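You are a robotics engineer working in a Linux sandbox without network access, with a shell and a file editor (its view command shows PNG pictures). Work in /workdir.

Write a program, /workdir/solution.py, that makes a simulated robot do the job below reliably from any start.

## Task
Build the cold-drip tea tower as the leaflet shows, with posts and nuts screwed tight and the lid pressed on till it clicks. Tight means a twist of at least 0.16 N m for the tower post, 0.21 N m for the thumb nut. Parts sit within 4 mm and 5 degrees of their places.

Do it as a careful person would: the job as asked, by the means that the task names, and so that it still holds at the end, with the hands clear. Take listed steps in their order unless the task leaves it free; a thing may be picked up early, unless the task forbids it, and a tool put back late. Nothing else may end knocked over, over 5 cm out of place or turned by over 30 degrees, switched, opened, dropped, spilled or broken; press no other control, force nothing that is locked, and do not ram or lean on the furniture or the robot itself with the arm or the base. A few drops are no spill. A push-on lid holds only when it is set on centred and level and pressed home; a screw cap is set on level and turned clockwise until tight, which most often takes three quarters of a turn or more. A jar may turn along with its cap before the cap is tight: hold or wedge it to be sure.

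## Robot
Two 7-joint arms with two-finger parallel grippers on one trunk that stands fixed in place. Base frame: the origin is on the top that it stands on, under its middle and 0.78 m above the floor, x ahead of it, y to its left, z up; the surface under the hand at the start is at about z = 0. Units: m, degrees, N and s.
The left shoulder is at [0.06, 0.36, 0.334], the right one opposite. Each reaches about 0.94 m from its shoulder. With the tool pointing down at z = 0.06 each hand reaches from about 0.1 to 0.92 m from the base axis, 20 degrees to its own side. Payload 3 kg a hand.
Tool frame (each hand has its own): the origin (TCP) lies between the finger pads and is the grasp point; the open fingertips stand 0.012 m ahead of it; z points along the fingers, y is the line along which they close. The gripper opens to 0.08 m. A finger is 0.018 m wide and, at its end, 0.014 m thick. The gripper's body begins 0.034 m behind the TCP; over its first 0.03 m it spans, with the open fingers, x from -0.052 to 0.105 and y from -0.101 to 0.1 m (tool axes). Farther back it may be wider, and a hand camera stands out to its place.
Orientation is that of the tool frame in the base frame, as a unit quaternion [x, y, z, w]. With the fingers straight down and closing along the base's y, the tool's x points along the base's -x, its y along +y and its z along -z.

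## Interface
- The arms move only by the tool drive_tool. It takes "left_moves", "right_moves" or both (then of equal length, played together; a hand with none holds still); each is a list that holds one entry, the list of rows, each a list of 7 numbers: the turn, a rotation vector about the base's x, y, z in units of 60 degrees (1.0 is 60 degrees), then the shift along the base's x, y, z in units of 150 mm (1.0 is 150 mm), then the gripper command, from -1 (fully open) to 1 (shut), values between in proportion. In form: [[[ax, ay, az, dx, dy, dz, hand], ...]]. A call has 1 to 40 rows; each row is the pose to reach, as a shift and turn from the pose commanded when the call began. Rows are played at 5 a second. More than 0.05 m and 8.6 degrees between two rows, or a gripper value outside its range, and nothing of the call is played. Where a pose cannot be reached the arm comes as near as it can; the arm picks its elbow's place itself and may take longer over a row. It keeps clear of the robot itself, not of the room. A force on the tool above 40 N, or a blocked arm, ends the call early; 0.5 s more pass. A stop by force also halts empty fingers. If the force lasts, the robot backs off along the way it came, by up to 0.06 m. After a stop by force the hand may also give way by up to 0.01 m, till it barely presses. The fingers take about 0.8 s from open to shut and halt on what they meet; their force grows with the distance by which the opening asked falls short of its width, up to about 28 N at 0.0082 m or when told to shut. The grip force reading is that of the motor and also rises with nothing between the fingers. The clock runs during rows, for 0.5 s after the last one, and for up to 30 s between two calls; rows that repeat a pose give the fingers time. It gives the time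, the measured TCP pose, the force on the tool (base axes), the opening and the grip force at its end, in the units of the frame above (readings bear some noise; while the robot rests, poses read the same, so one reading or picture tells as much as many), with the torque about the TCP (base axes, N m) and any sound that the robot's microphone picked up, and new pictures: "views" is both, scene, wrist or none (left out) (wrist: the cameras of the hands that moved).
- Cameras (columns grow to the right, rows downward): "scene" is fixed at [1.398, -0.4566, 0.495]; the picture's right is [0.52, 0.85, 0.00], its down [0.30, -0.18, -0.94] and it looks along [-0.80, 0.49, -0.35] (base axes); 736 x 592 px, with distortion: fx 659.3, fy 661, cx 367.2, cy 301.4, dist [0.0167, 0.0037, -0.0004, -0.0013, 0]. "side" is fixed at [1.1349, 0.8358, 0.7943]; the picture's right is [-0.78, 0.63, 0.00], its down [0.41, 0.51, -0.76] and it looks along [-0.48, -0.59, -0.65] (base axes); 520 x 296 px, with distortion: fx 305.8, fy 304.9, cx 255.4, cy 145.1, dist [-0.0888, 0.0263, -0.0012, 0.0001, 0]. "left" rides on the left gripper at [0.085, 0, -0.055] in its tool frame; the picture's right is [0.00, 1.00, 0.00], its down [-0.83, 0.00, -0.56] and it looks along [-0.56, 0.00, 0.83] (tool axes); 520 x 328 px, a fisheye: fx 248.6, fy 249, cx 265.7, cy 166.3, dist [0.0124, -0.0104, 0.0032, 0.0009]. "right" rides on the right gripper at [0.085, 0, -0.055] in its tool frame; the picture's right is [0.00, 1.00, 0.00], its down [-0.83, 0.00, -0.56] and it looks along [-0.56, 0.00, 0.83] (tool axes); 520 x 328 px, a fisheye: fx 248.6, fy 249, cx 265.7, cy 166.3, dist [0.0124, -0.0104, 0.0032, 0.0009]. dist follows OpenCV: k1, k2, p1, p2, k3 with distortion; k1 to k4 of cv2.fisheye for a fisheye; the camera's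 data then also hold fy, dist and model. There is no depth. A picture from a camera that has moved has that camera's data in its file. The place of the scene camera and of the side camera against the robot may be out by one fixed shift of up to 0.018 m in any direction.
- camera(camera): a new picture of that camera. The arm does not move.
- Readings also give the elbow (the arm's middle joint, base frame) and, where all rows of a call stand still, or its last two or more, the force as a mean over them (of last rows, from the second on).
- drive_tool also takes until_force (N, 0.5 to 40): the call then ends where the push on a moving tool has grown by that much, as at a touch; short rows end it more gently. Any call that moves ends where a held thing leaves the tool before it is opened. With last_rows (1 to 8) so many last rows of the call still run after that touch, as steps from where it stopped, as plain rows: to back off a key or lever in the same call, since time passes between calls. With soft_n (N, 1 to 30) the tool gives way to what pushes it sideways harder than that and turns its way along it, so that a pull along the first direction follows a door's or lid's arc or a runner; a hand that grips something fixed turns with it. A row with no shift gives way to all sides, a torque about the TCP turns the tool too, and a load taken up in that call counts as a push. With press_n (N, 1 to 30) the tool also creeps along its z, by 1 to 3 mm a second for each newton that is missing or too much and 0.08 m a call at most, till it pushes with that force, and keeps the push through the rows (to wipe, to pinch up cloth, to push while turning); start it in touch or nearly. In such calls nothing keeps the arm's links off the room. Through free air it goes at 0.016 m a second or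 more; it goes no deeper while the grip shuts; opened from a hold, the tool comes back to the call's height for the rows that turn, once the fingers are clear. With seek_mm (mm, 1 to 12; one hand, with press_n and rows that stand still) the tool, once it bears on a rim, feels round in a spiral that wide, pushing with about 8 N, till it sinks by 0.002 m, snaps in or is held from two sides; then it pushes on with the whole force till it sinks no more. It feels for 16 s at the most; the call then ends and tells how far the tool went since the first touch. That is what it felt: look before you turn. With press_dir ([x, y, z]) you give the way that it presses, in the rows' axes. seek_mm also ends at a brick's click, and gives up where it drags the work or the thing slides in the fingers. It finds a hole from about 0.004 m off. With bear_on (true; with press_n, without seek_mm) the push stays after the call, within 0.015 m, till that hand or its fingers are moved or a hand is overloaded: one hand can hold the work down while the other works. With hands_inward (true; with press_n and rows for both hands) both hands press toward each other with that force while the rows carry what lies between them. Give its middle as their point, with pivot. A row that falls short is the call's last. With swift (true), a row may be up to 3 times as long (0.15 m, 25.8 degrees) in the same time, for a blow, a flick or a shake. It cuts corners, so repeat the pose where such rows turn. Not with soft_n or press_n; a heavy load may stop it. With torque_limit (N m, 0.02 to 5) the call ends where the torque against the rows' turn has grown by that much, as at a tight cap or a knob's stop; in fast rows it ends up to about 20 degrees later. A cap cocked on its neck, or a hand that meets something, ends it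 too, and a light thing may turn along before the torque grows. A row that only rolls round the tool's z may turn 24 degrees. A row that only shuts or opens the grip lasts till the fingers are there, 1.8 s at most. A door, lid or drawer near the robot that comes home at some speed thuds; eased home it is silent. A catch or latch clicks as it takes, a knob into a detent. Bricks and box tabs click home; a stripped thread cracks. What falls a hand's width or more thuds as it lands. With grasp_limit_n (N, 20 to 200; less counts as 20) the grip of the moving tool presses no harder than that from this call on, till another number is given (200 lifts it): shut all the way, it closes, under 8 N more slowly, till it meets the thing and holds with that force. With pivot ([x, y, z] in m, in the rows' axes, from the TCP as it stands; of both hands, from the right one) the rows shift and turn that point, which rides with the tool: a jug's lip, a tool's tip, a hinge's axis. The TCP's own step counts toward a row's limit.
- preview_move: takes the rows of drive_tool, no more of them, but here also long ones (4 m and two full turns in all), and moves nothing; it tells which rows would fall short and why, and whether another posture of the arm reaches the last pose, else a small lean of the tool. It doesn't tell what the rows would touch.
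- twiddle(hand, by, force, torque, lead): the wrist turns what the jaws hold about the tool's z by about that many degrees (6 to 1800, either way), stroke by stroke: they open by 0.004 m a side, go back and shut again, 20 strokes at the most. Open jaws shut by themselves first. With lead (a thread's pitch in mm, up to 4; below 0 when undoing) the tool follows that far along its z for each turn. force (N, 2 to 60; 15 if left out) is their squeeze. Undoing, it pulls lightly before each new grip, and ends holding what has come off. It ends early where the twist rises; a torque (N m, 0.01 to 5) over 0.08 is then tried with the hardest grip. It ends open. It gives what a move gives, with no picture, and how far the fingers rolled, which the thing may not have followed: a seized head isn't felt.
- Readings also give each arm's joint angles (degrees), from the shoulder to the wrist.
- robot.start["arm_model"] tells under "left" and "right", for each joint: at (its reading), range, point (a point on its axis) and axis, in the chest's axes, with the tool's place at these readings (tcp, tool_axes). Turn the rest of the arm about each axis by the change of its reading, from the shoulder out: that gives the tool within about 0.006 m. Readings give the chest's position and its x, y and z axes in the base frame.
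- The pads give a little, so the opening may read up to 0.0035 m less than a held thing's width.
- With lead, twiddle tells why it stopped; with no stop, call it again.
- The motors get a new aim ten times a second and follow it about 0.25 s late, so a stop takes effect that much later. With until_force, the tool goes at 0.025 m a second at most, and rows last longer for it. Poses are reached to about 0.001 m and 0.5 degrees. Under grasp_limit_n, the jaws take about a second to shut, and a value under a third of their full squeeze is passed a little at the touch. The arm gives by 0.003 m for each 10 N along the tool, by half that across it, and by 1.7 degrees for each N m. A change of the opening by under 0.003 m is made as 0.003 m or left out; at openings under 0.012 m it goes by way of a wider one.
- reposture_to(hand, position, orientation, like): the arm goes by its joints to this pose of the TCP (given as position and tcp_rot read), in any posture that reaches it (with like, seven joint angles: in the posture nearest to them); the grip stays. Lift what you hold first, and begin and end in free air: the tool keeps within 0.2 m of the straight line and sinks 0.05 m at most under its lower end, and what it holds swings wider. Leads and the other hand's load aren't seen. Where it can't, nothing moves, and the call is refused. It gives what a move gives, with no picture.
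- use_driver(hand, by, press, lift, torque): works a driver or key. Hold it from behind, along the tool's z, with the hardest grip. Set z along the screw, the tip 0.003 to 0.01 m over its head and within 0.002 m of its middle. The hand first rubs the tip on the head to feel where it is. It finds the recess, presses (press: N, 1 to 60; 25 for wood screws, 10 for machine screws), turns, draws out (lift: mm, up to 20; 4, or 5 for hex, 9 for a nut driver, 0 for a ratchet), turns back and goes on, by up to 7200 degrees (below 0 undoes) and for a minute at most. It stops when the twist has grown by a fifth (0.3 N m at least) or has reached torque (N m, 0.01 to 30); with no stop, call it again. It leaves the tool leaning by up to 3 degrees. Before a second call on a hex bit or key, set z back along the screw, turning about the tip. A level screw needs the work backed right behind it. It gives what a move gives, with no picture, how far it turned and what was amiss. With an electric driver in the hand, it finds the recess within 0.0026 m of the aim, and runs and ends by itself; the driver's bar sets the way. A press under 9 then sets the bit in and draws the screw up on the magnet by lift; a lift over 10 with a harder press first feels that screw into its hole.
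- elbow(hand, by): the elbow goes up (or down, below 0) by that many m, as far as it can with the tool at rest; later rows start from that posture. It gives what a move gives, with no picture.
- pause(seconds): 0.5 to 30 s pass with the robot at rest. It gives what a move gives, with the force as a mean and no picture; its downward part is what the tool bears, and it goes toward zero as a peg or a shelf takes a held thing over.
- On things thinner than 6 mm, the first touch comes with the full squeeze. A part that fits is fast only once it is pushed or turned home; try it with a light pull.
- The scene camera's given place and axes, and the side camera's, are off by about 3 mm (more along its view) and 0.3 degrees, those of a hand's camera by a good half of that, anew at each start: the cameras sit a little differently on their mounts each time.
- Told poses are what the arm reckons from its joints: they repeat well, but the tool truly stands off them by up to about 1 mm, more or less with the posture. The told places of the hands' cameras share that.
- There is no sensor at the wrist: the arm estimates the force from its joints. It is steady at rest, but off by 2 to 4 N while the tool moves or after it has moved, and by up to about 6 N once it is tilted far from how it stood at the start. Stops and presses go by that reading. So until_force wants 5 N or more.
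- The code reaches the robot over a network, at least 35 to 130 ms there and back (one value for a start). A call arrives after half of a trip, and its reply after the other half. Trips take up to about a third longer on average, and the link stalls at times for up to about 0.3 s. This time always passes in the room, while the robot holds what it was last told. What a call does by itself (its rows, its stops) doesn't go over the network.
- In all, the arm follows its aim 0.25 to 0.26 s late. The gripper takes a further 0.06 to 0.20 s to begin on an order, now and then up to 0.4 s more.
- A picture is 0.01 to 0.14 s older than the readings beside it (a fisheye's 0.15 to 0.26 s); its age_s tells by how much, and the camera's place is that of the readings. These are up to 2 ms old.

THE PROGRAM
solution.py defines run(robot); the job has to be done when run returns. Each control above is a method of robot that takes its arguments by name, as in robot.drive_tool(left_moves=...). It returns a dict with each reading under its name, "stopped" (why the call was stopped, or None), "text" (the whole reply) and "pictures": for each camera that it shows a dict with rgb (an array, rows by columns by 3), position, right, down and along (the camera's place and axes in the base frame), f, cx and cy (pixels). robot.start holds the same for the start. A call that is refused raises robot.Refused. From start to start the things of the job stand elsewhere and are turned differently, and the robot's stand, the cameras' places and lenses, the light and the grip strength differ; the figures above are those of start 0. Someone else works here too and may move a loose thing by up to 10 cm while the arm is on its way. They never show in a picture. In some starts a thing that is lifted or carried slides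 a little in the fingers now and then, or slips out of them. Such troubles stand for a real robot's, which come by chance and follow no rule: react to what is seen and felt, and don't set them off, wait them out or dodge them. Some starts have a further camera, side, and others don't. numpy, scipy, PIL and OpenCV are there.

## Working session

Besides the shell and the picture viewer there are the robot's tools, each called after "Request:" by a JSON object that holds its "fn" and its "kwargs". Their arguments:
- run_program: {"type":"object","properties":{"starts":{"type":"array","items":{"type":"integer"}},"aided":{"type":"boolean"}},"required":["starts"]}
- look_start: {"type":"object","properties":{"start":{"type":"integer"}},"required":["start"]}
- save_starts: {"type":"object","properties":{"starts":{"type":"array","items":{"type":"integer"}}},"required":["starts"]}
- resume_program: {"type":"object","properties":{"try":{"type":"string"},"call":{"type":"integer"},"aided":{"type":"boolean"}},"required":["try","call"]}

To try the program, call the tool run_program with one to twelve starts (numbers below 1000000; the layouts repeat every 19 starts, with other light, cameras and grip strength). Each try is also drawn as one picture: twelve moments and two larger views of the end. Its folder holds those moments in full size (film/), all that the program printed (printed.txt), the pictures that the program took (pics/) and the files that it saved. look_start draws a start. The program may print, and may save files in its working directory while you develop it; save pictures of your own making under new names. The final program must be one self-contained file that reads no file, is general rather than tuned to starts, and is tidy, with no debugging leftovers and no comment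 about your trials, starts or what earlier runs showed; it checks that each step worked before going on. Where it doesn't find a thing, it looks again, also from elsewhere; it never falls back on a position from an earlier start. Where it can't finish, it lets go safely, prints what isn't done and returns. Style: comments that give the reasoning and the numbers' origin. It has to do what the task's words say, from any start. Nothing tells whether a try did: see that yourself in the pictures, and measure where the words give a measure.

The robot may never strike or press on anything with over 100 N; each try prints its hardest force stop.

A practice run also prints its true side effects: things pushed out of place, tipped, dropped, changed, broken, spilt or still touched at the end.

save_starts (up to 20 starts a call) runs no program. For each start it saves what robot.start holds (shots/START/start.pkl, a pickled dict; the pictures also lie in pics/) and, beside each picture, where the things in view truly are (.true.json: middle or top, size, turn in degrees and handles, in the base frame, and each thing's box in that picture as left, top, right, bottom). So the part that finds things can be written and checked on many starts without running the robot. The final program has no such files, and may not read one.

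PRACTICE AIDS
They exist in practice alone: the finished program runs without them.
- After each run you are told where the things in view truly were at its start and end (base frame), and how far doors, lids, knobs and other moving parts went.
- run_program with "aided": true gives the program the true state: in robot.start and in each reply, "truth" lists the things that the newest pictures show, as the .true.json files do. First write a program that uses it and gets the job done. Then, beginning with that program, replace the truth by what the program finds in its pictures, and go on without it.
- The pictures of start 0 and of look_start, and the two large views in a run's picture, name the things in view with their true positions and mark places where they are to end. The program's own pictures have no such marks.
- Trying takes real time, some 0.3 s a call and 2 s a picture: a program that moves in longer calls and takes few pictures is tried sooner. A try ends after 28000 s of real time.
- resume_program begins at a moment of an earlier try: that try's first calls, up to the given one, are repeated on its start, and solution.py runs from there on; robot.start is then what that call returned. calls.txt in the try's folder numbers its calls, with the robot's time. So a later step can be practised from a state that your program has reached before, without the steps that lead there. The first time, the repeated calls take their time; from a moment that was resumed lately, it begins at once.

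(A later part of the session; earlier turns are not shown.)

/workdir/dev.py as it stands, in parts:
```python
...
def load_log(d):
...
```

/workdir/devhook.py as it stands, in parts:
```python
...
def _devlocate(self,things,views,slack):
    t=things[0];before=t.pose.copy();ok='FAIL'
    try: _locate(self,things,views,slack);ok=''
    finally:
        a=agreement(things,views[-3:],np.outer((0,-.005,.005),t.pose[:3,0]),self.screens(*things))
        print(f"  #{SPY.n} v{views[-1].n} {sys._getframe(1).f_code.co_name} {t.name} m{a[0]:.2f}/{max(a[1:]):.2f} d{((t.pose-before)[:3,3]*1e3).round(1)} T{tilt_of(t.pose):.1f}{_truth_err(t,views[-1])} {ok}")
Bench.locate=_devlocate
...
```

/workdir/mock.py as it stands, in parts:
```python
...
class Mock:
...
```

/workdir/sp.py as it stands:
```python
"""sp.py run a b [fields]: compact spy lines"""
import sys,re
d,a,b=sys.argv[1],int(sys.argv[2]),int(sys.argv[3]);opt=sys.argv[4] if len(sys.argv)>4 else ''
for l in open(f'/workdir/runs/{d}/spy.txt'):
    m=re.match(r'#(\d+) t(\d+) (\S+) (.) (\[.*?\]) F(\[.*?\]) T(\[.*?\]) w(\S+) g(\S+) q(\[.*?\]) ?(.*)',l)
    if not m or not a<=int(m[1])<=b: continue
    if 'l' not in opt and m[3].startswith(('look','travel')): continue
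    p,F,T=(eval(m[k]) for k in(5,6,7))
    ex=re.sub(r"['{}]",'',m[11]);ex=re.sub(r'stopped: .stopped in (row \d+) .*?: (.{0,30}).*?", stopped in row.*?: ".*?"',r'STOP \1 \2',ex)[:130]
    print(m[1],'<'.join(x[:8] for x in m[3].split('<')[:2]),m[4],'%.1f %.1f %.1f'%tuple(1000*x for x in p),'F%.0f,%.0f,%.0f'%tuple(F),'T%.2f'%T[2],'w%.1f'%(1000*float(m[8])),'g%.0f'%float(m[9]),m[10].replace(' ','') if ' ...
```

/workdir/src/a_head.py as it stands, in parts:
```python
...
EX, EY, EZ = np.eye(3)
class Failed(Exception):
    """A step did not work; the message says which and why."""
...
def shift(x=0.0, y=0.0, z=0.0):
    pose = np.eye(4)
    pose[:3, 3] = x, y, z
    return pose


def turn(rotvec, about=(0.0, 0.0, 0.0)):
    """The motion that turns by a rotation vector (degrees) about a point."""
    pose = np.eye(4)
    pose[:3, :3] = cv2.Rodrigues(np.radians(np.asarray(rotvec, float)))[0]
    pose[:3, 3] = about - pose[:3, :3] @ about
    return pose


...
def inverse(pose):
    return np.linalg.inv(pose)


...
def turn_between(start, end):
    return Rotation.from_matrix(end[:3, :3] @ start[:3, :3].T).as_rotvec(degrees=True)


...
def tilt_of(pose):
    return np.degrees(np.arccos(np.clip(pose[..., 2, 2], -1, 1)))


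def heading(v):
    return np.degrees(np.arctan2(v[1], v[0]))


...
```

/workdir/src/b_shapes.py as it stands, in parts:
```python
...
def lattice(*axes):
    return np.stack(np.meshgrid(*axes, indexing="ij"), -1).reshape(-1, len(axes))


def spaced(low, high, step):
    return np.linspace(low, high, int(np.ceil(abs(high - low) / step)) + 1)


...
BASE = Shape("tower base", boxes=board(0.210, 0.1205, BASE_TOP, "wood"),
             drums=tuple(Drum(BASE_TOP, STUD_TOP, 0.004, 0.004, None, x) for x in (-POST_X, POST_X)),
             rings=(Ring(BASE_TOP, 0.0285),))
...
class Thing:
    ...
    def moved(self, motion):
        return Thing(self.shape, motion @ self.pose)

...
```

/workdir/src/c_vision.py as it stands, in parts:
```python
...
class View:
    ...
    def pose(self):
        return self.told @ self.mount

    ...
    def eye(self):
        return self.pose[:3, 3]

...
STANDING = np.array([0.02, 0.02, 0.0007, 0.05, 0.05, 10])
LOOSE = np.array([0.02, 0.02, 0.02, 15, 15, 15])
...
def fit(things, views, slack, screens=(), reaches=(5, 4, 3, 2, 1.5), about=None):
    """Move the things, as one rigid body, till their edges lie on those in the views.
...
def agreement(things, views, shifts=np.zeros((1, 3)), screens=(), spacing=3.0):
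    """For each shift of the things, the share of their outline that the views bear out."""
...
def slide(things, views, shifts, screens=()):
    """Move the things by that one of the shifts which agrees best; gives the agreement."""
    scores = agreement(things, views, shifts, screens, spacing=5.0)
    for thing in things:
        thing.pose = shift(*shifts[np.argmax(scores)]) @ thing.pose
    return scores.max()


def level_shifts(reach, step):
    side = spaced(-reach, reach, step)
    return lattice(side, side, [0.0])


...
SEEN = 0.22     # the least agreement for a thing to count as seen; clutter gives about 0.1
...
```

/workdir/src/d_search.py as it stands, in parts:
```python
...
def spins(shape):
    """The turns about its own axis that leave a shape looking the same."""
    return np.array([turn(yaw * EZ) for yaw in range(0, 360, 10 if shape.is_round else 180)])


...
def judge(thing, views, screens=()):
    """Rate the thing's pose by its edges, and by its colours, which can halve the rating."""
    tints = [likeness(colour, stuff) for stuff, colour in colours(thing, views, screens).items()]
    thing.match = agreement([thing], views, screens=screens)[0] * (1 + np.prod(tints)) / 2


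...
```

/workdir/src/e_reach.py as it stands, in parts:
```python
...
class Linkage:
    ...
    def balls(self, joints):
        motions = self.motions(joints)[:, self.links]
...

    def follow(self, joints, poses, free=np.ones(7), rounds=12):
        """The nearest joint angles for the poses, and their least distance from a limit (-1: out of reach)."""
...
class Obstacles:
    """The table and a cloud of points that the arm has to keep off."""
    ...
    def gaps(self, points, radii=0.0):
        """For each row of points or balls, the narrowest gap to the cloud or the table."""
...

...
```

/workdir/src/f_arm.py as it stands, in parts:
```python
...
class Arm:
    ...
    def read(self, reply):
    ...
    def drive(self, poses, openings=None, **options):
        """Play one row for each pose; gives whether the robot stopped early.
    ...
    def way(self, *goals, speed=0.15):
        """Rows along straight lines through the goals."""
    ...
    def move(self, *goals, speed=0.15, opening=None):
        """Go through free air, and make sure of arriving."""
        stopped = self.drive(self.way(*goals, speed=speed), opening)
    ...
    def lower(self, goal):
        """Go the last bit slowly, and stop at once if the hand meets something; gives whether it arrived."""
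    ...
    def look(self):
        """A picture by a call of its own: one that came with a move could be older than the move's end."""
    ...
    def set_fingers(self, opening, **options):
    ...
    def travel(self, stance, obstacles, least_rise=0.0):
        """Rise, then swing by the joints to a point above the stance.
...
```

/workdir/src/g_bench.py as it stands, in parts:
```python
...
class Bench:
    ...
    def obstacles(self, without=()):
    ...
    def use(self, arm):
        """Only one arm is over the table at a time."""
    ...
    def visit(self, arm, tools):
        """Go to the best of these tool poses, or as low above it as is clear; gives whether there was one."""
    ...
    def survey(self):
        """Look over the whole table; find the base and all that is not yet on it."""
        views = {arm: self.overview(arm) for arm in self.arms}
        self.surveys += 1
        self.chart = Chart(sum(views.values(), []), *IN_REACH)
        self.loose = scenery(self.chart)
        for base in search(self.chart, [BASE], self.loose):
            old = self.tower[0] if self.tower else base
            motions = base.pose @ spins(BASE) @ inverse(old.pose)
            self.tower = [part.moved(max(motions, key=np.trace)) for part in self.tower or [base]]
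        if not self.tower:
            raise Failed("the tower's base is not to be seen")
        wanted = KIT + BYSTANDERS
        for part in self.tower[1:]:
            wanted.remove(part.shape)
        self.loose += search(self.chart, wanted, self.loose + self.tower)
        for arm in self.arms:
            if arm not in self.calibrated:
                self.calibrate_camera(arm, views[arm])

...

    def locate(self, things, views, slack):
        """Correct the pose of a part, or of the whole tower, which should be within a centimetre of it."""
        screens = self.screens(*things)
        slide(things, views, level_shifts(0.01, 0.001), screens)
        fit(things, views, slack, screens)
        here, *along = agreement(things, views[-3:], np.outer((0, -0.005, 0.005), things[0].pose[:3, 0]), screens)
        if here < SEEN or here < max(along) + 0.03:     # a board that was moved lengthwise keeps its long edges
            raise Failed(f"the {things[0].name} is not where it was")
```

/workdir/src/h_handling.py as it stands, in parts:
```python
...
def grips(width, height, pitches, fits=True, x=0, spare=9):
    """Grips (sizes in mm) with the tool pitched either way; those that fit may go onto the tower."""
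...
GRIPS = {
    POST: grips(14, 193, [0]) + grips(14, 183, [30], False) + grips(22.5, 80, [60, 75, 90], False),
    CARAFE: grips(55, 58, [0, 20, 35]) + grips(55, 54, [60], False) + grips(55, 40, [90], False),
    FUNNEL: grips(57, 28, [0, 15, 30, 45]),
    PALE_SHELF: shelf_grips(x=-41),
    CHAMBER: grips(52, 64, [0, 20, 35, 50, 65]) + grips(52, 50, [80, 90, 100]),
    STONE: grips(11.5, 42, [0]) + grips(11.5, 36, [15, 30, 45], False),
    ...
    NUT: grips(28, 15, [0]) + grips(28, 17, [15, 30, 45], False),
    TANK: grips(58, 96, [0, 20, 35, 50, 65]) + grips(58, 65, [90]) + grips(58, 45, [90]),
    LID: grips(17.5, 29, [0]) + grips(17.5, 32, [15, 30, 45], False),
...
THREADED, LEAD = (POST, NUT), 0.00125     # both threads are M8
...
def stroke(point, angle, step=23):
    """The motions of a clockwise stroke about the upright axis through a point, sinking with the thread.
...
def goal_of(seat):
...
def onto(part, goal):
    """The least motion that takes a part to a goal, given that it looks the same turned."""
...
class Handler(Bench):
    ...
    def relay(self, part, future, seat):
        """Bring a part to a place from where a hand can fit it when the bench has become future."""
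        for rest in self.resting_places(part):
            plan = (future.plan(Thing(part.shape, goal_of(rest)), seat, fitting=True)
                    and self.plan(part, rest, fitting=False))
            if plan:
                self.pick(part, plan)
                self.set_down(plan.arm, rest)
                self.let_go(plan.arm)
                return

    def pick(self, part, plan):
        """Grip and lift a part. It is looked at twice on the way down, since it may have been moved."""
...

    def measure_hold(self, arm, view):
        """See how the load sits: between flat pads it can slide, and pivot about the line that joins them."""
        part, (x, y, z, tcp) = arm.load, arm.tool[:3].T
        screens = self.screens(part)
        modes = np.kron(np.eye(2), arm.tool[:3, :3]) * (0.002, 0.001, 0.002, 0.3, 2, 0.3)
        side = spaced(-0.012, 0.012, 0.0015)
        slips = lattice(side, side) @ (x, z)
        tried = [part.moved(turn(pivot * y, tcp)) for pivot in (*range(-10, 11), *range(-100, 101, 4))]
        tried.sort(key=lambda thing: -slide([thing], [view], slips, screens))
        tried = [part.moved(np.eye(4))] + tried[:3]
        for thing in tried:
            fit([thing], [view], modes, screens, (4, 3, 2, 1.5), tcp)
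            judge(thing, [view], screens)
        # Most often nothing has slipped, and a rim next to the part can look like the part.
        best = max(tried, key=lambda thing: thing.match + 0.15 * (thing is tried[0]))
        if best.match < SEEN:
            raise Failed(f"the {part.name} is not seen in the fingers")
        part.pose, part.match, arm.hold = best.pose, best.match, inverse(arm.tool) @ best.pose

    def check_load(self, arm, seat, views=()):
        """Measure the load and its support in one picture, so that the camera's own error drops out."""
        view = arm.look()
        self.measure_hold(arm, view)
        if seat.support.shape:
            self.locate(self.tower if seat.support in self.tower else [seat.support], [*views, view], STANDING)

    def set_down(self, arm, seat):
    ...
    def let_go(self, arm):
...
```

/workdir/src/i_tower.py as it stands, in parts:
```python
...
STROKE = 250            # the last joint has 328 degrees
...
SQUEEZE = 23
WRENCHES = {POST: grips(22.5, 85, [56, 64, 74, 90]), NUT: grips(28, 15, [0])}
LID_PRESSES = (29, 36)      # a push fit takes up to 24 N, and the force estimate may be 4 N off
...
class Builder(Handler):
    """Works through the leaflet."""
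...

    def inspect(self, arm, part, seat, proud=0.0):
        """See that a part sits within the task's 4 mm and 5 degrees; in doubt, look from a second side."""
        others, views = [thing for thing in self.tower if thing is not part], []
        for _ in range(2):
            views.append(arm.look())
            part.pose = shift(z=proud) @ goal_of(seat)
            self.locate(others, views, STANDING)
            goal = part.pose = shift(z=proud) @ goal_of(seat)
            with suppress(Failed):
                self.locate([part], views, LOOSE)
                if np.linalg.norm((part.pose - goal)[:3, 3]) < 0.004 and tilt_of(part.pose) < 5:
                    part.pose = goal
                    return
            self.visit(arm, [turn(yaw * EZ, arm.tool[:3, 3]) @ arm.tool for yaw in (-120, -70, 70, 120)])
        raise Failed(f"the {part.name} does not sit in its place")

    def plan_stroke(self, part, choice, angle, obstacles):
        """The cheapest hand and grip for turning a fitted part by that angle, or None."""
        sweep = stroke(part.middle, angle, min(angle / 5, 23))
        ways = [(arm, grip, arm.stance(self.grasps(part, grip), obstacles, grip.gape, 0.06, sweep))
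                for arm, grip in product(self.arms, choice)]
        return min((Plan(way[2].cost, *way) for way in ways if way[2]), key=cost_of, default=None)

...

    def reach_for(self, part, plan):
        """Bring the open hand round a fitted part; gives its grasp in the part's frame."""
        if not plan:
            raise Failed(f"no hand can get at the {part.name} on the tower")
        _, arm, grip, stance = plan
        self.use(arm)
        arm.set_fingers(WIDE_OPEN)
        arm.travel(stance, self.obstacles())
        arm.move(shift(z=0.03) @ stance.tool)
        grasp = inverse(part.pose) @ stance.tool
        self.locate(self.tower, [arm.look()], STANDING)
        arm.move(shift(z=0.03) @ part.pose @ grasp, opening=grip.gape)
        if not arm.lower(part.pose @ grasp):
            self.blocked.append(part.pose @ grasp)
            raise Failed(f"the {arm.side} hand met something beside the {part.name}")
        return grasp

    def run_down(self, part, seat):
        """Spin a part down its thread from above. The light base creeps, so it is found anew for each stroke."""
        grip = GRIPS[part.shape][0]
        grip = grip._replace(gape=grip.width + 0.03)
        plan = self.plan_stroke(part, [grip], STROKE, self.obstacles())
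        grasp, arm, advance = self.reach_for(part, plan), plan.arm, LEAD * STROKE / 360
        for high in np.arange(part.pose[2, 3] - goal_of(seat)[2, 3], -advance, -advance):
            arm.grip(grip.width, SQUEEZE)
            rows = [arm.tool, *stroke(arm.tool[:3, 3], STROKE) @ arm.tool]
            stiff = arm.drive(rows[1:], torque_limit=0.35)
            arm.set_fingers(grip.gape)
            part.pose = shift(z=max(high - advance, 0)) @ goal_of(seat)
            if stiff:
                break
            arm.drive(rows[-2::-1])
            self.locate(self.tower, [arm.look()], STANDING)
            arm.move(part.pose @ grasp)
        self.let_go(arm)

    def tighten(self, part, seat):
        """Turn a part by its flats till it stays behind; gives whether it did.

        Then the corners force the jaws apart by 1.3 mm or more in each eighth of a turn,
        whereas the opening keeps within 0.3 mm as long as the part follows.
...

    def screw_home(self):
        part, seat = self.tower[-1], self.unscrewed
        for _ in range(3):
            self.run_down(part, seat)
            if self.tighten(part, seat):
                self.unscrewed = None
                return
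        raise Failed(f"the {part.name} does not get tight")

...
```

```bash
cd /workdir && pkill -f mock.py
cut -c1-170 runs/014_start15/log.txt | grep -v "survey\|Not done" | head -48
```

```text
#49 PICK fit_next tower post [ 0.491 -0.249  0.116] right pitch0 h193 cost3.1
  #53 v22 pick tower post m0.62/0.23 d[-0.8 -1.1 -0. ] T0.0 err[-1.4 -1.1  1. ] trueT0 
  #55 v23 pick tower post m0.64/0.24 d[ 0.3  0.1 -0.2] T0.0 err[-1.1 -1.   0.7] trueT0 
  #60 v24 hold tower post m0.65 slip[-0.4  0.8  0.1] piv[ 0.4 -0.1  0. ] err[-1.4  0.1  1.3] trueT0 
  #63 v25 hold tower post m0.74 slip[ 0.4 -0.4 -0.6] piv[ 0.  -0.5  0. ] err[0.9 0.3 1.5] trueT0 
  #65 v26 hold tower post m0.69 slip[-0.5 -0.3  0.4] piv[-0.2 -0.2 -0. ] err[-0.2  0.6  1.1] trueT1 
  #65 v26 check_load tower base m0.86/0.51 d[-0.6 -0.3  0.2] T0.3 err[-0.9 -0.1  0. ] trueT0 
  #68 v27 hold tower post m0.65 slip[-0.3  0.4  0.5] piv[0.2 0.  0. ] err[ 0.4 -0.2  0.6] trueT0 
  #68 v27 check_load tower base m0.86/0.50 d[-0.  -0.2 -0.1] T0.2 err[-1.  -0.4 -0. ] trueT0 
  #72 v28 inspect tower base m0.85/0.51 d[ 1.1 -0.1  0. ] T0.2 err[-0.8  0.5 -0. ] trueT0 
  #72 v28 inspect tower post m0.63/0.11 d[ 0.1  0.3 -2.7] T0.4 err[-0.5  0.3 -1.5] trueT0 
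  #78 v29 reach_for tower base m0.69/0.33 d[ 0.3 -0.1  0.3] T0.2 err[-0.5  0.4  0.3] trueT0 
  #85 v30 run_down tower base m0.71/0.27 d[0.2 0.3 0.2] T0.2 err[-0.3  0.7  0.5] trueT0 
  #91 v31 run_down tower base m0.72/0.33 d[-0.1 -0.1 -0.4] T0.2 err[-0.4  0.5  0.1] trueT0 
  #97 v32 run_down tower base m0.70/0.33 d[0.1 0.2 0.3] T0.1 err[-0.4  0.7  0.4] trueT0 
  #103 v33 run_down tower base m0.69/0.30 d[-0.3 -0.2 -0.3] T0.1 err[-0.7  0.5  0.1] trueT0 
  #109 v34 run_down tower base m0.70/0.32 d[-0.2 -0.1  0. ] T0.1 err[-0.8  0.4  0.1] trueT0 
  #115 v35 run_down tower base m0.69/0.32 d[-1.  -0.3  0.2] T0.1 err[-0.9  0.1  0.4] trueT0 
  #121 v36 run_down tower base m0.71/0.32 d[-0.6 -0.3  0. ] T0.1 err[-0.4  0.8  0.4] trueT0 
  #127 v37 run_down tower base m0.72/0.33 d[-1.3 -0.2  0.1] T0.1 err[-0.7  0.6  0.5] trueT0 
  #134 v38 reach_for tower base m0.69/0.17 d[ 0.5 -0.1 -0.5] T0.1 err[-0.2  0.5 -0. ] trueT0 
  #149 v39 inspect tower base m0.13/-0.02 d[-1.2  0.5  0. ] T0.1 err[-1.4  1.1 -0. ] trueT0 FAIL
Setback: the tower base is not where it was.
  #185 v54 reach_for tower base m0.73/0.30 d[-0.   0.8 -0.1] T0.1 err[-1.5  1.2 -0. ] trueT0 
  #192 v55 run_down tower base m0.71/0.30 d[-0.1 -0.6  0.1] T0.2 err[-0.6  0.6  0.1] trueT0 
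Setback: row 1 steps farther than a row can; nothing moved.
  #232 v69 reach_for tower base m0.70/0.32 d[-0.1 -0.2 -0.3] T0.1 err[-1.4  0.3 -0.2] trueT0 
  #239 v70 run_down tower base m0.68/0.33 d[-0.   0.8 -0.5] T0.1 err[-0.5  1.1 -0.7] trueT0 
  #246 v71 reach_for tower base m0.59/0.35 d[-4.4 -1.9  0.2] T0.1 err[-4.9 -0.9 -0.5] trueT0 
  #261 v72 inspect tower base m0.20/0.04 d[ 2.1  0.7 -0. ] T0.1 err[-2.8  0.8 -0.5] trueT0 FAIL
Setback: the tower base is not where it was.
  #298 v87 reach_for tower base m0.62/0.34 d[ 0.1  1.9 -0.9] T0.1 err[-1.2  2.5 -1.1] trueT0 
  #309 v88 reach_for tower base m0.22/0.03 d[ 0.7  2.  -0.3] T0.1 err[ 6.5 -0.4 -1.4] trueT0 
Setback: the left hand met something beside the tower post.
  #349 v103 reach_for tower base m0.69/0.33 d[-1.4  1.7 -2. ] T0.1 err[-2.6  2.2 -2.1] trueT0 
  #358 v104 reach_for tower base m0.60/0.11 d[-2.8 -0.1 -0.3] T0.1 err[-5.5  2.1 -2.4] trueT0 
  #373 v105 inspect tower base m0.00/0.00 d[-10.8 -10.5   0. ] T0.1 err[-14.3 -11.4  -2.4] trueT0 FAIL
Setback: the tower base is not where it was.
  #409 v119 reach_for tower base m0.43/0.34 d[-0.5 -0.1 -0.3] T0.0 err[-1.1 -0.1 -0.2] trueT0 
Setback: the right hand closed to 0.000 m on a part of 0.014 m.
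```

```bash
cd /workdir && python sp.py 014_start15 186 198 q | cut -c1-150; python sp.py 014_start15 136 146 | cut -c1-150; cut -c1-170 runs/014_start14/log.txt | grep -v "Not done" | awk '/PICK fit_next steel funnel/{f=1} f' | head -30
```

```text
186 move<reach_fo l 541.2 15.3 242.9 F1,0,-1 T-0.11 w44.0 g0 [34,13,2,116,-1,51,74] 
187 lower<reach_fo l 540.8 15.4 213.6 F0,1,-0 T0.13 w44.0 g0 [34,15,2,117,-1,48,74] 
188 set_fing<grip l 540.9 15.0 213.6 F1,-2,-0 T-0.04 w13.5 g20 [34,15,2,117,-1,48,74] 
189 run_down<screw_ho l 541.2 14.9 213.3 F-1,-2,4 T-0.13 w13.4 g20 [6,18,31,116,-12,49,-169] 
190 set_fing<run_down l 541.0 14.9 213.3 F1,0,-1 T-0.06 w44.3 g0 [6,18,31,116,-12,49,-169] 
191 run_down<screw_ho l 540.5 15.8 212.9 F1,2,0 T-0.12 w44.3 g0 [35,15,1,117,0,48,75] 
193 move<run_down l 540.6 15.9 213.0 F1,1,0 T-0.10 w44.3 g0 [35,15,1,117,0,47,74] 
194 set_fing<grip l 540.8 15.4 213.0 F2,-0,0 T-0.04 w13.6 g20 [35,15,1,117,0,47,74] 
195 run_down<screw_ho l 539.8 13.5 212.9 F1,-6,1 T0.11 w13.4 g20 [6,18,31,116,-12,49,-168] 
196 set_fing<run_down l 539.8 13.2 212.8 F1,-0,0 T0.09 w44.3 g0 [6,18,31,116,-12,49,-168] 
198 set_fing<let_go l 539.8 13.2 212.7 F1,-0,0 T0.09 w56.3 g0 [6,18,31,116,-12,49,-168] 
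136 lower<reach_fo l 542.7 15.9 104.9 F-2,1,0 T0.33 w40.0 g0  
137 set_fing<grip l 542.4 16.0 104.9 F-3,1,0 T0.23 w22.7 g20  
138 tighten<screw_ho l 542.4 15.5 104.9 F-3,-0,0 T0.65 w22.0 g20  
139 tighten<screw_ho l 542.3 15.6 104.9 F-5,-0,1 T0.54 w22.0 g20  
140 tighten<screw_ho l 542.0 15.6 105.2 F-4,-2,-1 T0.68 w22.6 g20  
141 tighten<screw_ho l 542.5 16.2 105.0 F-2,-1,-1 T0.42 w23.3 g19  
142 tighten<screw_ho l 543.5 16.8 105.0 F-2,0,2 T0.65 w23.6 g20  
143 tighten<screw_ho l 543.5 16.4 104.9 F1,2,1 T0.56 w23.5 g20  
144 set_fing<tighten l 542.0 16.2 103.8 F-1,2,-2 T0.56 w40.4 g0  
145 move<tighten l 542.1 14.6 105.3 F-2,-0,-0 T0.38 w40.4 g0  
146 set_fing<tighten l 542.1 14.5 105.4 F-2,-0,-0 T0.34 w80.0 g0  
#458 PICK fit_next steel funnel [0.42  0.081 0.014] left pitch0 h28 cost2.3
  #462 v115 pick steel funnel m0.78/0.50 d[ 0.2 -0.8 -0.8] T0.0 err[ 1.  -0.2 -0.5] trueT0 
  #464 v116 pick steel funnel m0.82/0.40 d[-0.3  0.1 -0.3] T0.0 err[ 0.7 -0.1 -0.8] trueT0 
  #469 v117 hold steel funnel m0.78 slip[ 0.6  0.9 -0.3] piv[ 0.   0.5 -0. ] err[ 1.4 -0.1 -0.3] trueT0 
Setback: the left hand did not get where it was sent: stopped in row 3 (left hand): the held thing left the tool; the commanded pose is now the measured one.
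#503 survey base 0; leafl 59 T60; teapo 0; nut 85; block 84; shelf 82 T13; nut 82; shelf 82 T2; sprea 82; stone 79; bowl 78; bowl 76; bowl 76; lid 74; chamb 72; funne 57;
#503 PICK relay drip spreader [ 0.802 -0.107  0.009] right pitch0 h20 cost2.0
  #508 v132 pick drip spreader m0.73/0.29 d[ 0.  -0.8  0.1] T0.0 err[ 0.6 -0.5  0.2] trueT0 
  #510 v133 pick drip spreader m0.68/0.23 d[-0.1 -0.2  0.4] T0.0 err[ 0.5 -0.7  0.6] trueT0 
  #515 v134 hold drip spreader m0.47 slip[-0.  -0.5  6.1] piv[0.  0.4 0. ] err[ 0.4 -0.5  0.5] trueT0 
  #518 v135 hold drip spreader m0.72 slip[0.2 0.  0.2] piv[ 0. -0. -0.] err[ 0.1 -1.   1. ] trueT0 
Setback: the right hand did not get where it was sent: stopped in row 4 (right hand): the held thing left the tool; the commanded pose is now the measured one.
#551 survey base 0; leafl 54 T60; teapo 0; sprea 91; block 88; nut 84; shelf 84 T3; shelf 81 T12; nut 79; bowl 76; bowl 76; lid 76; stone 75; bowl 73; chamb 66; funne 63;
#551 PICK fit_next steel funnel [0.461 0.018 0.012] left pitch0 h28 cost5.5
  #554 v150 pick steel funnel m0.39/0.36 d[-1.6  1.3 -0.2] T0.0 err[-0.8 -0.1 -1.9] trueT180 
  #556 v151 pick steel funnel m0.31/0.24 d[-6.1  1.2 -1.3] T0.0 err[-6.9  1.1 -3.1] trueT180 
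Setback: the left hand closed to 0.043 m on a part of 0.057 m.
#590 survey base 0; leafl 61 T60; teapo 0; sprea 89; block 85; shelf 85 T1; nut 83; shelf 79 T13; nut 77; bowl 76; bowl 75; stone 75; lid 73; bowl 72; chamb 71; funne 53;
#590 PICK fit_next steel funnel [0.464 0.022 0.013] left pitch0 h28 cost5.7
  #593 v165 pick steel funnel m0.36/0.25 d[ 6.5 -5.  -0.1] T0.0 err[10.4 -2.  -1.2] trueT180 
  #595 v166 pick steel funnel m0.32/0.18 d[ 2.4  1.  -0.7] T0.0 err[12.8 -1.  -1.9] trueT180 
Setback: the left hand met something beside the steel funnel.
#630 survey base 0; leafl 65 T60; teapo 0; sprea 90; nut 84; shelf 83 T2; block 83; shelf 83 T13; nut 82; stone 80; bowl 78; bowl 77; bowl 77; lid 75; chamb 72; funne 58;
#630 PICK fit_next steel funnel [0.461 0.018 0.012] left pitch0 h28 cost5.4
  #633 v181 pick steel funnel m0.39/0.29 d[-8.7  2.3 -0.1] T0.0 err[-7.5  1.  -1.8] trueT180 
  #635 v182 pick steel funnel m0.35/0.30 d[ 7.  -0.9 -1.9] T0.0 err[-0.5  0.1 -3.8] trueT180 
Setback: the left hand closed to 0.043 m on a part of 0.057 m.
#671 survey base 0; leafl 54 T60; teapo 0; sprea 92; block 88; nut 85; shelf 83 T3; shelf 83 T12; nut 78; bowl 76; lid 75; bowl 75; stone 74; bowl 74; chamb 68; funne 61;
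#671 PICK fit_next steel funnel [0.461 0.018 0.012] left pitch0 h28 cost5.5
  #674 v197 pick steel funnel m0.41/0.34 d[-1.6  1.5 -0.3] T0.0 err[-0.4  0.7 -2.1] trueT180 
```

```bash
cd /workdir && python sp.py 014_start14 466 473 l | cut -c1-130; python sp.py 014_start14 512 521 l| cut -c1-130; grep "hold\|PICK" runs/014_start14/log.txt | awk '{print}' | cut -c1-100 | grep -v "slip\[ *-\?[01]\.[0-9]* *-\?[01]\.[0-9]* *-\?[01]\.[0-9]* *\]" | head -12;  cut -c1-150 runs/014_start12/log.txt | grep -v "Not done\|run_down" | head -60 | grep -v "pick\|check_l"
```

```text
466 lower<pick l 419.3 79.7 28.0 F1,0,2 T-0.14 w74.5 g0  
467 set_fing<grip l 419.6 79.8 27.9 F1,0,2 T-0.12 w55.5 g26  
468 move<pick l 419.1 80.3 88.0 F1,-0,-0 T-0.14 w55.5 g26  
469 look<pick l 419.2 80.2 88.1 F1,-0,-0 T-0.16 w55.5 g26  
470 move<travel l 419.0 80.1 165.3 F1,1,-1 T-0.12 w0.0 g0  stopped: stopped in row 3 (left hand): the held thing left the tool; th
471 set_fing<free_han l 419.3 79.9 165.1 F1,1,-0 T-0.15 w0.0 g21  
472 set_fing<let_go l 419.2 79.9 165.0 F1,1,-1 T-0.15 w12.0 g0  
473 move<let_go l 418.8 80.0 225.6 F1,1,1 T-0.11 w12.0 g0  
512 lower<pick r 801.3 -107.5 21.1 F1,2,-0 T0.04 w72.0 g0  
513 set_fing<grip r 801.2 -107.5 21.0 F1,2,0 T0.05 w52.2 g26  
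514 move<pick r 801.1 -107.3 81.1 F0,2,-2 T0.08 w52.0 g26  
515 look<pick r 801.1 -107.2 81.0 F0,2,-2 T0.08 w52.0 g26  
516 move<travel r 801.3 -107.5 160.6 F1,0,-2 T0.21 w52.0 g25  
517 travel<set_down r 600.0 140.6 261.5 F1,1,-2 T0.20 w52.0 g25  
518 look<set_down r 600.2 140.4 261.7 F1,1,-2 T0.20 w52.0 g25  
519 move<set_down r 599.7 140.9 161.2 F1,2,-1 T0.16 w0.0 g19  stopped: stopped in row 4 (right hand): the held thing left the tool
520 set_fing<free_han r 599.5 140.5 161.3 F2,2,-1 T0.21 w0.0 g20  
521 set_fing<let_go r 599.5 140.5 161.3 F2,2,-1 T0.20 w12.0 g0  
#53 PICK relay steel funnel [ 0.66  -0.235  0.015] right pitch15 h28 cost2.0
#74 PICK relay tank lid [ 0.775 -0.227  0.014] right pitch0 h29 cost2.7
#94 PICK fit_next tower post [ 0.534 -0.161  0.114] left pitch0 h193 cost2.9
#319 PICK fit_next tower post [ 0.534 -0.106  0.115] left pitch0 h193 cost2.9
#434 PICK fit_next tea carafe [0.544 0.163 0.031] left pitch0 h58 cost1.6
#458 PICK fit_next steel funnel [0.42  0.081 0.014] left pitch0 h28 cost2.3
#503 PICK relay drip spreader [ 0.802 -0.107  0.009] right pitch0 h20 cost2.0
  #515 v134 hold drip spreader m0.47 slip[-0.  -0.5  6.1] piv[0.  0.4 0. ] err[ 0.4 -0.5  0.5] trueT
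#551 PICK fit_next steel funnel [0.461 0.018 0.012] left pitch0 h28 cost5.5
#590 PICK fit_next steel funnel [0.464 0.022 0.013] left pitch0 h28 cost5.7
#630 PICK fit_next steel funnel [0.461 0.018 0.012] left pitch0 h28 cost5.4
#671 PICK fit_next steel funnel [0.461 0.018 0.012] left pitch0 h28 cost5.5
#49 survey base 0; leafl 45 T60; teapo 0; shelf 82 T1; sprea 79; nut 71; shelf 70 T2; bowl 68; block 68; bowl 65; caraf 64; funne 64; nut 61; bowl 58;
#49 PICK relay thumb nut [ 0.735 -0.024  0.008] right pitch0 h15 cost2.6
  #61 v24 hold thumb nut m0.50 slip[-0.5 -0.1 -0. ] piv[-0.   0.5  0. ] err[-0.5 -0.7  0.6] trueT0 
  #63 v25 hold thumb nut m0.77 slip[0.3 0.6 0.2] piv[ 0.  -0.2 -0. ] err[-0.1 -0.7  1. ] trueT1 
  #65 v26 hold thumb nut m0.75 slip[ 0.1 -0.2  0.2] piv[-0.  -0.1 -0. ] err[ 0.1 -1.   0.6] trueT1 
  #68 v27 hold thumb nut m0.76 slip[-0.3  0.1 -0.3] piv[0.  0.1 0. ] err[ 0.2 -1.   0.3] trueT1 
#70 PICK fit_next tower post [ 0.504 -0.26   0.113] right pitch0 h193 cost3.1
  #80 v30 hold tower post m0.51 slip[-0.5 -0.4 -1. ] piv[ 0.   0.7 -0. ] err[-0.9 -0.4 24.1] trueT0 
  #82 v31 hold tower post m0.44 slip[ 0.7  0.9 -0.2] piv[ 0. -0. -0.] err[ 0.4 -1.8 23.5] trueT0 
  #84 v32 hold tower post m0.40 slip[ 0.6  0.3 -0.2] piv[-0.4 -0.4  0. ] err[ 1.2 -2.  22.1] trueT1 
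Setback: the right hand did not get where it was sent: None.
  #87 v33 hold tower post m0.39 slip[0.1 0.6 0.1] piv[0.  0.2 0. ] err[ 2.  -1.7 14.9] trueT1 
While putting a part aside, the right hand did not get where it was sent: None.
#122 survey base 0; leafl 50 T60; teapo 0; sprea 88; shelf 88 T2; nut 84; block 81; shelf 81; caraf 78; bowl 75; funne 75; nut 73; stone 68; bowl 65; 
#122 PICK fit_next tower post [ 0.497 -0.312  0.115] right pitch0 h193 cost3.1
  #133 v50 hold tower post m0.61 slip[ 0.  -0.3 -0.5] piv[-0.  -0.1 -0. ] err[-0.7 -0.9  1.3] trueT0 
  #135 v51 hold tower post m0.55 slip[ 0.4  1.1 -0.3] piv[-0.1 -0.1  0. ] err[ 0.3 -0.5  0.7] trueT0 
  #137 v52 hold tower post m0.53 slip[-0.2  0.2 -0.2] piv[ 0.  -0.1  0. ] err[-0.1 -1.1  1.8] trueT0 
  #140 v53 hold tower post m0.58 slip[-0.5 -0.5  0.7] piv[-0.4 -0.  -0. ] err[-0.2 -0.5  0.4] trueT0 
  #144 v54 inspect tower base m0.84/0.47 d[ 0.5 -0.3  0.2] T0.0 err[-0.4 -1.  -0.3] trueT0 
  #144 v54 inspect tower post m0.67/0.12 d[ 0.4 -0.3 -3.4] T0.8 err[ 1.3 -0.2 -2.7] trueT0 
  #151 v55 reach_for tower base m0.73/0.36 d[-0.7 -0.3  0.1] T0.0 err[-1.1 -1.3 -0.2] trueT0 
  #207 v64 reach_for tower base m0.67/0.35 d[ 0.1  1.  -0.1] T0.1 err[-0.4 -0.3 -0.3] trueT0 
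  #222 v65 inspect tower base m0.01/0.01 d[-11.   -9.5  -0. ] T0.1 err[-11.4  -8.9  -0.3] trueT0 FAIL
Setback: the tower base is not where it was.
#253 survey base 0; leafl 53 T60; teapo 0; shelf 88 T1; sprea 88; block 82; nut 82; nut 80; shelf 78; funne 75; stone 73; caraf 71; bowl 71; bowl 67; 
  #259 v79 reach_for tower base m0.46/0.36 d[ 0.9 -0.7 -0.5] T0.0 err[-0.  -1.7 -0.2] trueT0 
Setback: the right hand closed to 0.000 m on a part of 0.014 m.
#294 survey base 0; leafl 50 T60; teapo 0; shelf 90; sprea 86; nut 85; block 83; nut 83; shelf 80 T1; caraf 76; funne 75; bowl 73; stone 69; bowl 69; 
  #300 v94 reach_for tower base m0.41/0.44 d[-0.6 -4.4 -0.6] T0.0 err[-1.3 -5.3 -0.7] trueT0 FAIL
Setback: the tower base is not where it was.
#331 survey base 0; leafl 47 T60; teapo 0; shelf 88 T1; block 85; nut 84; sprea 83; shelf 81; caraf 78; bowl 76; funne 75; nut 74; stone 69; bowl 69; 
  #337 v109 reach_for tower base m0.44/0.43 d[-0.7 -4.8 -0.8] T0.0 err[-1.3 -5.7 -0.8] trueT0 FAIL
Setback: the tower base is not where it was.
#366 survey base 0; leafl 54 T60; teapo 0; shelf 88; sprea 87; block 83; nut 81; shelf 77; nut 77; funne 76; caraf 73; bowl 68; stone 66; bowl 61; cha
  #372 v123 reach_for tower base m0.41/0.43 d[-0.3 -4.4 -0.7] T0.0 err[-1.2 -5.3 -0.3] trueT0 FAIL
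Setback: the tower base is not where it was.
#403 survey base 0; leafl 51 T60; teapo 0; shelf 90; sprea 85; nut 85; block 83; nut 83; shelf 80 T1; funne 77; caraf 76; bowl 70; bowl 69; stone 68; 
  #409 v138 reach_for tower base m0.40/0.42 d[-0.6 -4.4 -0.8] T0.0 err[-1.2 -5.5 -0.9] trueT0 FAIL
Setback: the tower base is not where it was.
```

```bash
cd /workdir
python - <<'E'
p='src/g_bench.py';s=open(p).read()
a=s.index('    def locate(self')
s=s[:a]+'''    def locate(self, things, views, slack):
        """Correct the pose of a part, or of the whole tower, which should be within a centimetre of it."""
        screens, found = self.screens(*things), [copy(thing) for thing in things]
        slide(found, views, level_shifts(0.01, 0.001), screens)
        fit(found, views, slack, screens)
        here, *along = agreement(found, views[-3:], np.outer((0, -0.005, 0.005), found[0].pose[:3, 0]), screens)
        if here < SEEN or here < max(along) + 0.03:     # a board that was moved lengthwise keeps its long edges
            raise Failed(f"the {things[0].name} is not where it was")
        for thing, there in zip(things, found):
            thing.pose, thing.match = there.pose, here

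    def move_tower(self, motion):
        for part in self.tower:
            part.pose = motion @ part.pose

    def locate_tower(self, views):
        """The light base creeps when it is worked on. Each fit starts from the table, so errors don't add up."""
        base = self.tower[0].pose
        self.move_tower(shift(*base[:2, 3]) @ turn(heading(base[:3, 0]) * EZ) @ inverse(base))
        self.locate(self.tower, views, STANDING)
'''
s=s.replace('''            old = self.tower[0] if self.tower else base
            motions = base.pose @ spins(BASE) @ inverse(old.pose)
            self.tower = [part.moved(max(motions, key=np.trace)) for part in self.tower or [base]]
''','''            self.tower = self.tower or [base]
            self.move_tower(onto(self.tower[0], base.pose))
''')
open(p,'w').write(s)

p='src/h_handling.py';s=open(p).read()
s=s.replace('''        if seat.support.shape:
            self.locate(self.tower if seat.support in self.tower else [seat.support], [*views, view], STANDING)
''','''        if seat.support in self.tower:
            self.locate_tower([*views, view])
        elif seat.support in self.loose:
            self.locate([seat.support], [view], STANDING)
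''')
s=s.replace('''                self.let_go(plan.arm)
                return
''','''                self.let_go(plan.arm)
                part.pose = onto(part, goal_of(rest)) @ part.pose
                return
''')
a=s.index('    def measure_hold');b=s.index('    def check_load')
s=s[:a]+'''    def measure_hold(self, arm, view):
        """See how the load sits: between flat pads it can slide, and pivot about the line that joins them."""
        part, (x, y, z, tcp) = arm.load, arm.tool[:3].T
        screens = self.screens(part)
        modes = np.kron(np.eye(2), arm.tool[:3, :3]) * (0.002, 0.001, 0.002, 0.3, 2, 0.3)
        slips = lattice(spaced(-0.018, 0.018, 0.0015), spaced(-0.012, 0.036, 0.0015)) @ (x, z)
        tried = [part.moved(turn(pivot * y, tcp)) for pivot in (*range(-7, 8), *range(-100, 101, 4))]
        tried.sort(key=lambda thing: -slide([thing], [view], slips, screens))
        tried = [copy(part)] + tried[:3]
        for thing in tried:
            fit([thing], [view], modes, screens, (4, 3, 2, 1.5), tcp)
            judge(thing, [view], screens)

        def merit(thing):   # most often nothing has slipped, and a rim next to the part can look like it pivoted
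            pivot = np.linalg.norm(turn_between(part.pose, thing.pose))
            return thing.match + 0.03 * (thing is tried[0]) - min(pivot / 150, 0.15)

        best = max(tried, key=merit)
        if best.match < SEEN:
            raise Failed(f"the {part.name} is not seen in the fingers")
        part.pose, part.match, arm.hold = best.pose, best.match, inverse(arm.tool) @ best.pose

'''+s[b:]
s=s.replace("CARAFE: grips(55, 58, [0, 20, 35])","CARAFE: grips(55, 42, [0]) + grips(55, 52, [20]) + grips(55, 58, [0, 35])")
s=s.replace("CHAMBER: grips(52, 64, [0, 20, 35, 50, 65])","CHAMBER: grips(52, 56, [0, 20]) + grips(52, 64, [0, 20, 35, 50, 65])")
s=s.replace("TANK: grips(58, 96, [0, 20, 35, 50, 65])","TANK: grips(58, 84, [0]) + grips(58, 96, [20, 35, 50, 65])")
open(p,'w').write(s)

p='src/i_tower.py';s=open(p).read()
a=s.index('    def inspect(self');b=s.index('    def plan_stroke')
s=s[:a]+'''    def inspect(self, arm, part, seat, proud=0.0):
        """See that a part sits within the task's 4 mm and 5 degrees; in doubt, look from a second side."""
        views = []
        for _ in range(2):
            views.append(arm.look())
            part.pose = shift(z=proud) @ goal_of(seat)
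            self.locate_tower(views)
            goal = part.pose = shift(z=proud) @ goal_of(seat)
            with suppress(Failed):
                self.locate([part], views, LOOSE)
                sits = np.linalg.norm((part.pose - goal)[:3, 3]) < 0.004 and tilt_of(part.pose) < 5
                part.pose = goal
                if sits:
                    return
            self.visit(arm, [turn(yaw * EZ, arm.tool[:3, 3]) @ arm.tool for yaw in (-120, -70, 70, 120)])
        raise Failed(f"the {part.name} does not sit in its place")

'''+s[b:]
a=s.index('    def reach_for(self');b=s.index('    def screw_home')
s=s[:a]+'''    def reach_for(self, part, plan):
        """Bring the open hand round a fitted part."""
        if not plan:
            raise Failed(f"no hand can get at the {part.name} on the tower")
        _, arm, grip, stance = plan
        self.use(arm)
        arm.set_fingers(grip.gape)
        arm.travel(stance, self.obstacles())
        arm.move(shift(z=0.04) @ stance.tool)
        if not arm.lower(stance.tool):
            self.blocked.append(stance.tool)
            raise Failed(f"the {arm.side} hand met something beside the {part.name}")

    def run_down(self, part, seat):
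        """Spin a part down its thread from above, finding the tower anew for each stroke."""
        grip = GRIPS[part.shape][0]
        grip = grip._replace(gape=grip.width + 0.03)
        plan = self.plan_stroke(part, [grip], STROKE, self.obstacles())
        self.reach_for(part, plan)
        arm, grasp, advance = plan.arm, inverse(part.pose) @ plan.stance.tool, LEAD * STROKE / 360
        for high in np.arange(part.pose[2, 3] - goal_of(seat)[2, 3], -advance, -advance):
            self.locate_tower([arm.look()])
            arm.move(part.pose @ grasp)
            arm.grip(grip.width, SQUEEZE)
            stiff = arm.drive(stroke(arm.tool[:3, 3], STROKE) @ arm.tool, torque_limit=0.35)
            arm.set_fingers(grip.gape)
            part.pose = shift(z=-np.clip(high, 0, advance)) @ part.pose
            if stiff:
                break
            arm.drive(stroke(arm.tool[:3, 3], -STROKE) @ arm.tool)
        self.let_go(arm)
        self.inspect(arm, part, seat)

    def tighten(self, part):
        """Turn a part by its flats till it stays behind; gives whether it did.

        Then the corners force the jaws apart by 1.3 mm or more in each eighth of a turn,
        whereas the opening keeps within 0.3 mm as long as the part follows.
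        """
        for angle in (45, 30):      # where room is short, two thirds of a flat mostly do
            plan = self.plan_stroke(part, WRENCHES[part.shape], angle, self.obstacles())
            if plan:
                break
        self.reach_for(part, plan)
        _, arm, grip, stance = plan
        for _ in range(4):
            arm.grip(grip.width, SQUEEZE)
            openings = [arm.opening]
            for tool in stroke(arm.tool[:3, 3], angle, 7.5) @ arm.tool:
                arm.drive(arm.way(tool))
                openings.append(arm.opening)
            arm.set_fingers(grip.gape)
            arm.move(stance.tool)
            tight = np.maximum(np.diff(openings), 0).sum() > 0.0008
            if tight:
                break
        self.let_go(arm)
        return tight

'''+s[b:]
s=s.replace("self.tighten(part, seat)","self.tighten(part)")
s=s.replace("grips(22.5, 85, [56, 64, 74, 90])","grips(22.5, 85, [56, 64, 74, 90], spare=14)")
open(p,'w').write(s)
s=open('devhook.py').read()
s=s.replace("{sys._getframe(1).f_code.co_name} {t.name} m{a[0]","{sys._getframe(1+(t.shape is BASE)).f_code.co_name} {t.name} m{a[0]")
open('devhook.py','w').write(s+"SETBACKS=2\n")
E
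cat > t2.py <<'E'
from why import *
V=load_log('014_start12');
for k in (30,):
    v=V[k];b=Builder(Mock(12));b.tower=v.tower;b.loose=[t for t in v.things if t not in v.tower];a=b.arms[v.side=='left'];a.tool=v.tool;a.load=v.load;p=v.load.pose.copy();t0=time.time()
    b.measure_hold(a,v);print(v.opening,(v.load.pose-p)[:3,3],v.load.match,time.time()-t0)
for n in (4,13):
    R=pickle.load(open(f'v/route{n}.pkl','rb'));print({k:R[k] for k in('side','joints','load','least')},R['tool'][:3,3],R['stance'][2].round(),R['stance'][1][:3,3])
    a=Builder(Mock(n)).arms[R['side']=='left'];L=a.linkage;ob=Obstacles([]);ob.points=R['points'];ob.tree=cKDTree(ob.points)
    for T,q in((R['tool'],R['joints']),R['stance'][1:]):
        q,sp=L.follow(q,np.array([shift(z=r)@T for r in np.arange(0,.42,.04)]));print(sp.round(),(ob.gaps(L.balls(q),L.radii)*1e3).round())
E
python t2.py
```

```text
0.007 [-0.0029 -0.0026 -0.0243] 0.6563167532633681 0.9498648643493652
{'side': 'right', 'joints': array([ 4.9896, 48.8628, -1.0326, 82.7738, 39.8272, 52.6815, 69.4893]), 'load': 'tank lid', 'least': 0.033} [ 0.7762 -0.2378  0.0918] [ 117.   22.  -55.  162. -147.   14.   24.] [ 0.239  -0.1602  0.0337]
[47. 48. 45. 43. 41. 39. 36. 34. 30. 22. 10.] [50. 50. 50. 50. 50. 50. 50. 50. 50. 50. 50.]
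[12.  9. -1. -1. -1. -1. -1. -1. -1. -1. -1.] [22. 36. 50. 50. 50. 50. 50. 50. 50. 50. 50.]
{'side': 'left', 'joints': array([   2.0003,   20.6644,   57.9033,  148.9169,  -51.4596,   40.3538, -194.7847]), 'load': None, 'least': 0.0} [0.24  0.02  0.074] [-42. -28.   0. 134.   0.  74. -42.] [0.36   0.6298 0.42  ]
[14.  3. -1. -1. -1. -1. -1. -1. -1. -1. -1.] [50. 50. 50. 50. 50. 50. 50. 50. 50. 50. 50.]
[40. 46. 52. 59. 67. 62. 52. 40. 24. -1. -1.] [50. 50. 50. 50. 50. 50. 50. 50. 50. 50. 50.]
```

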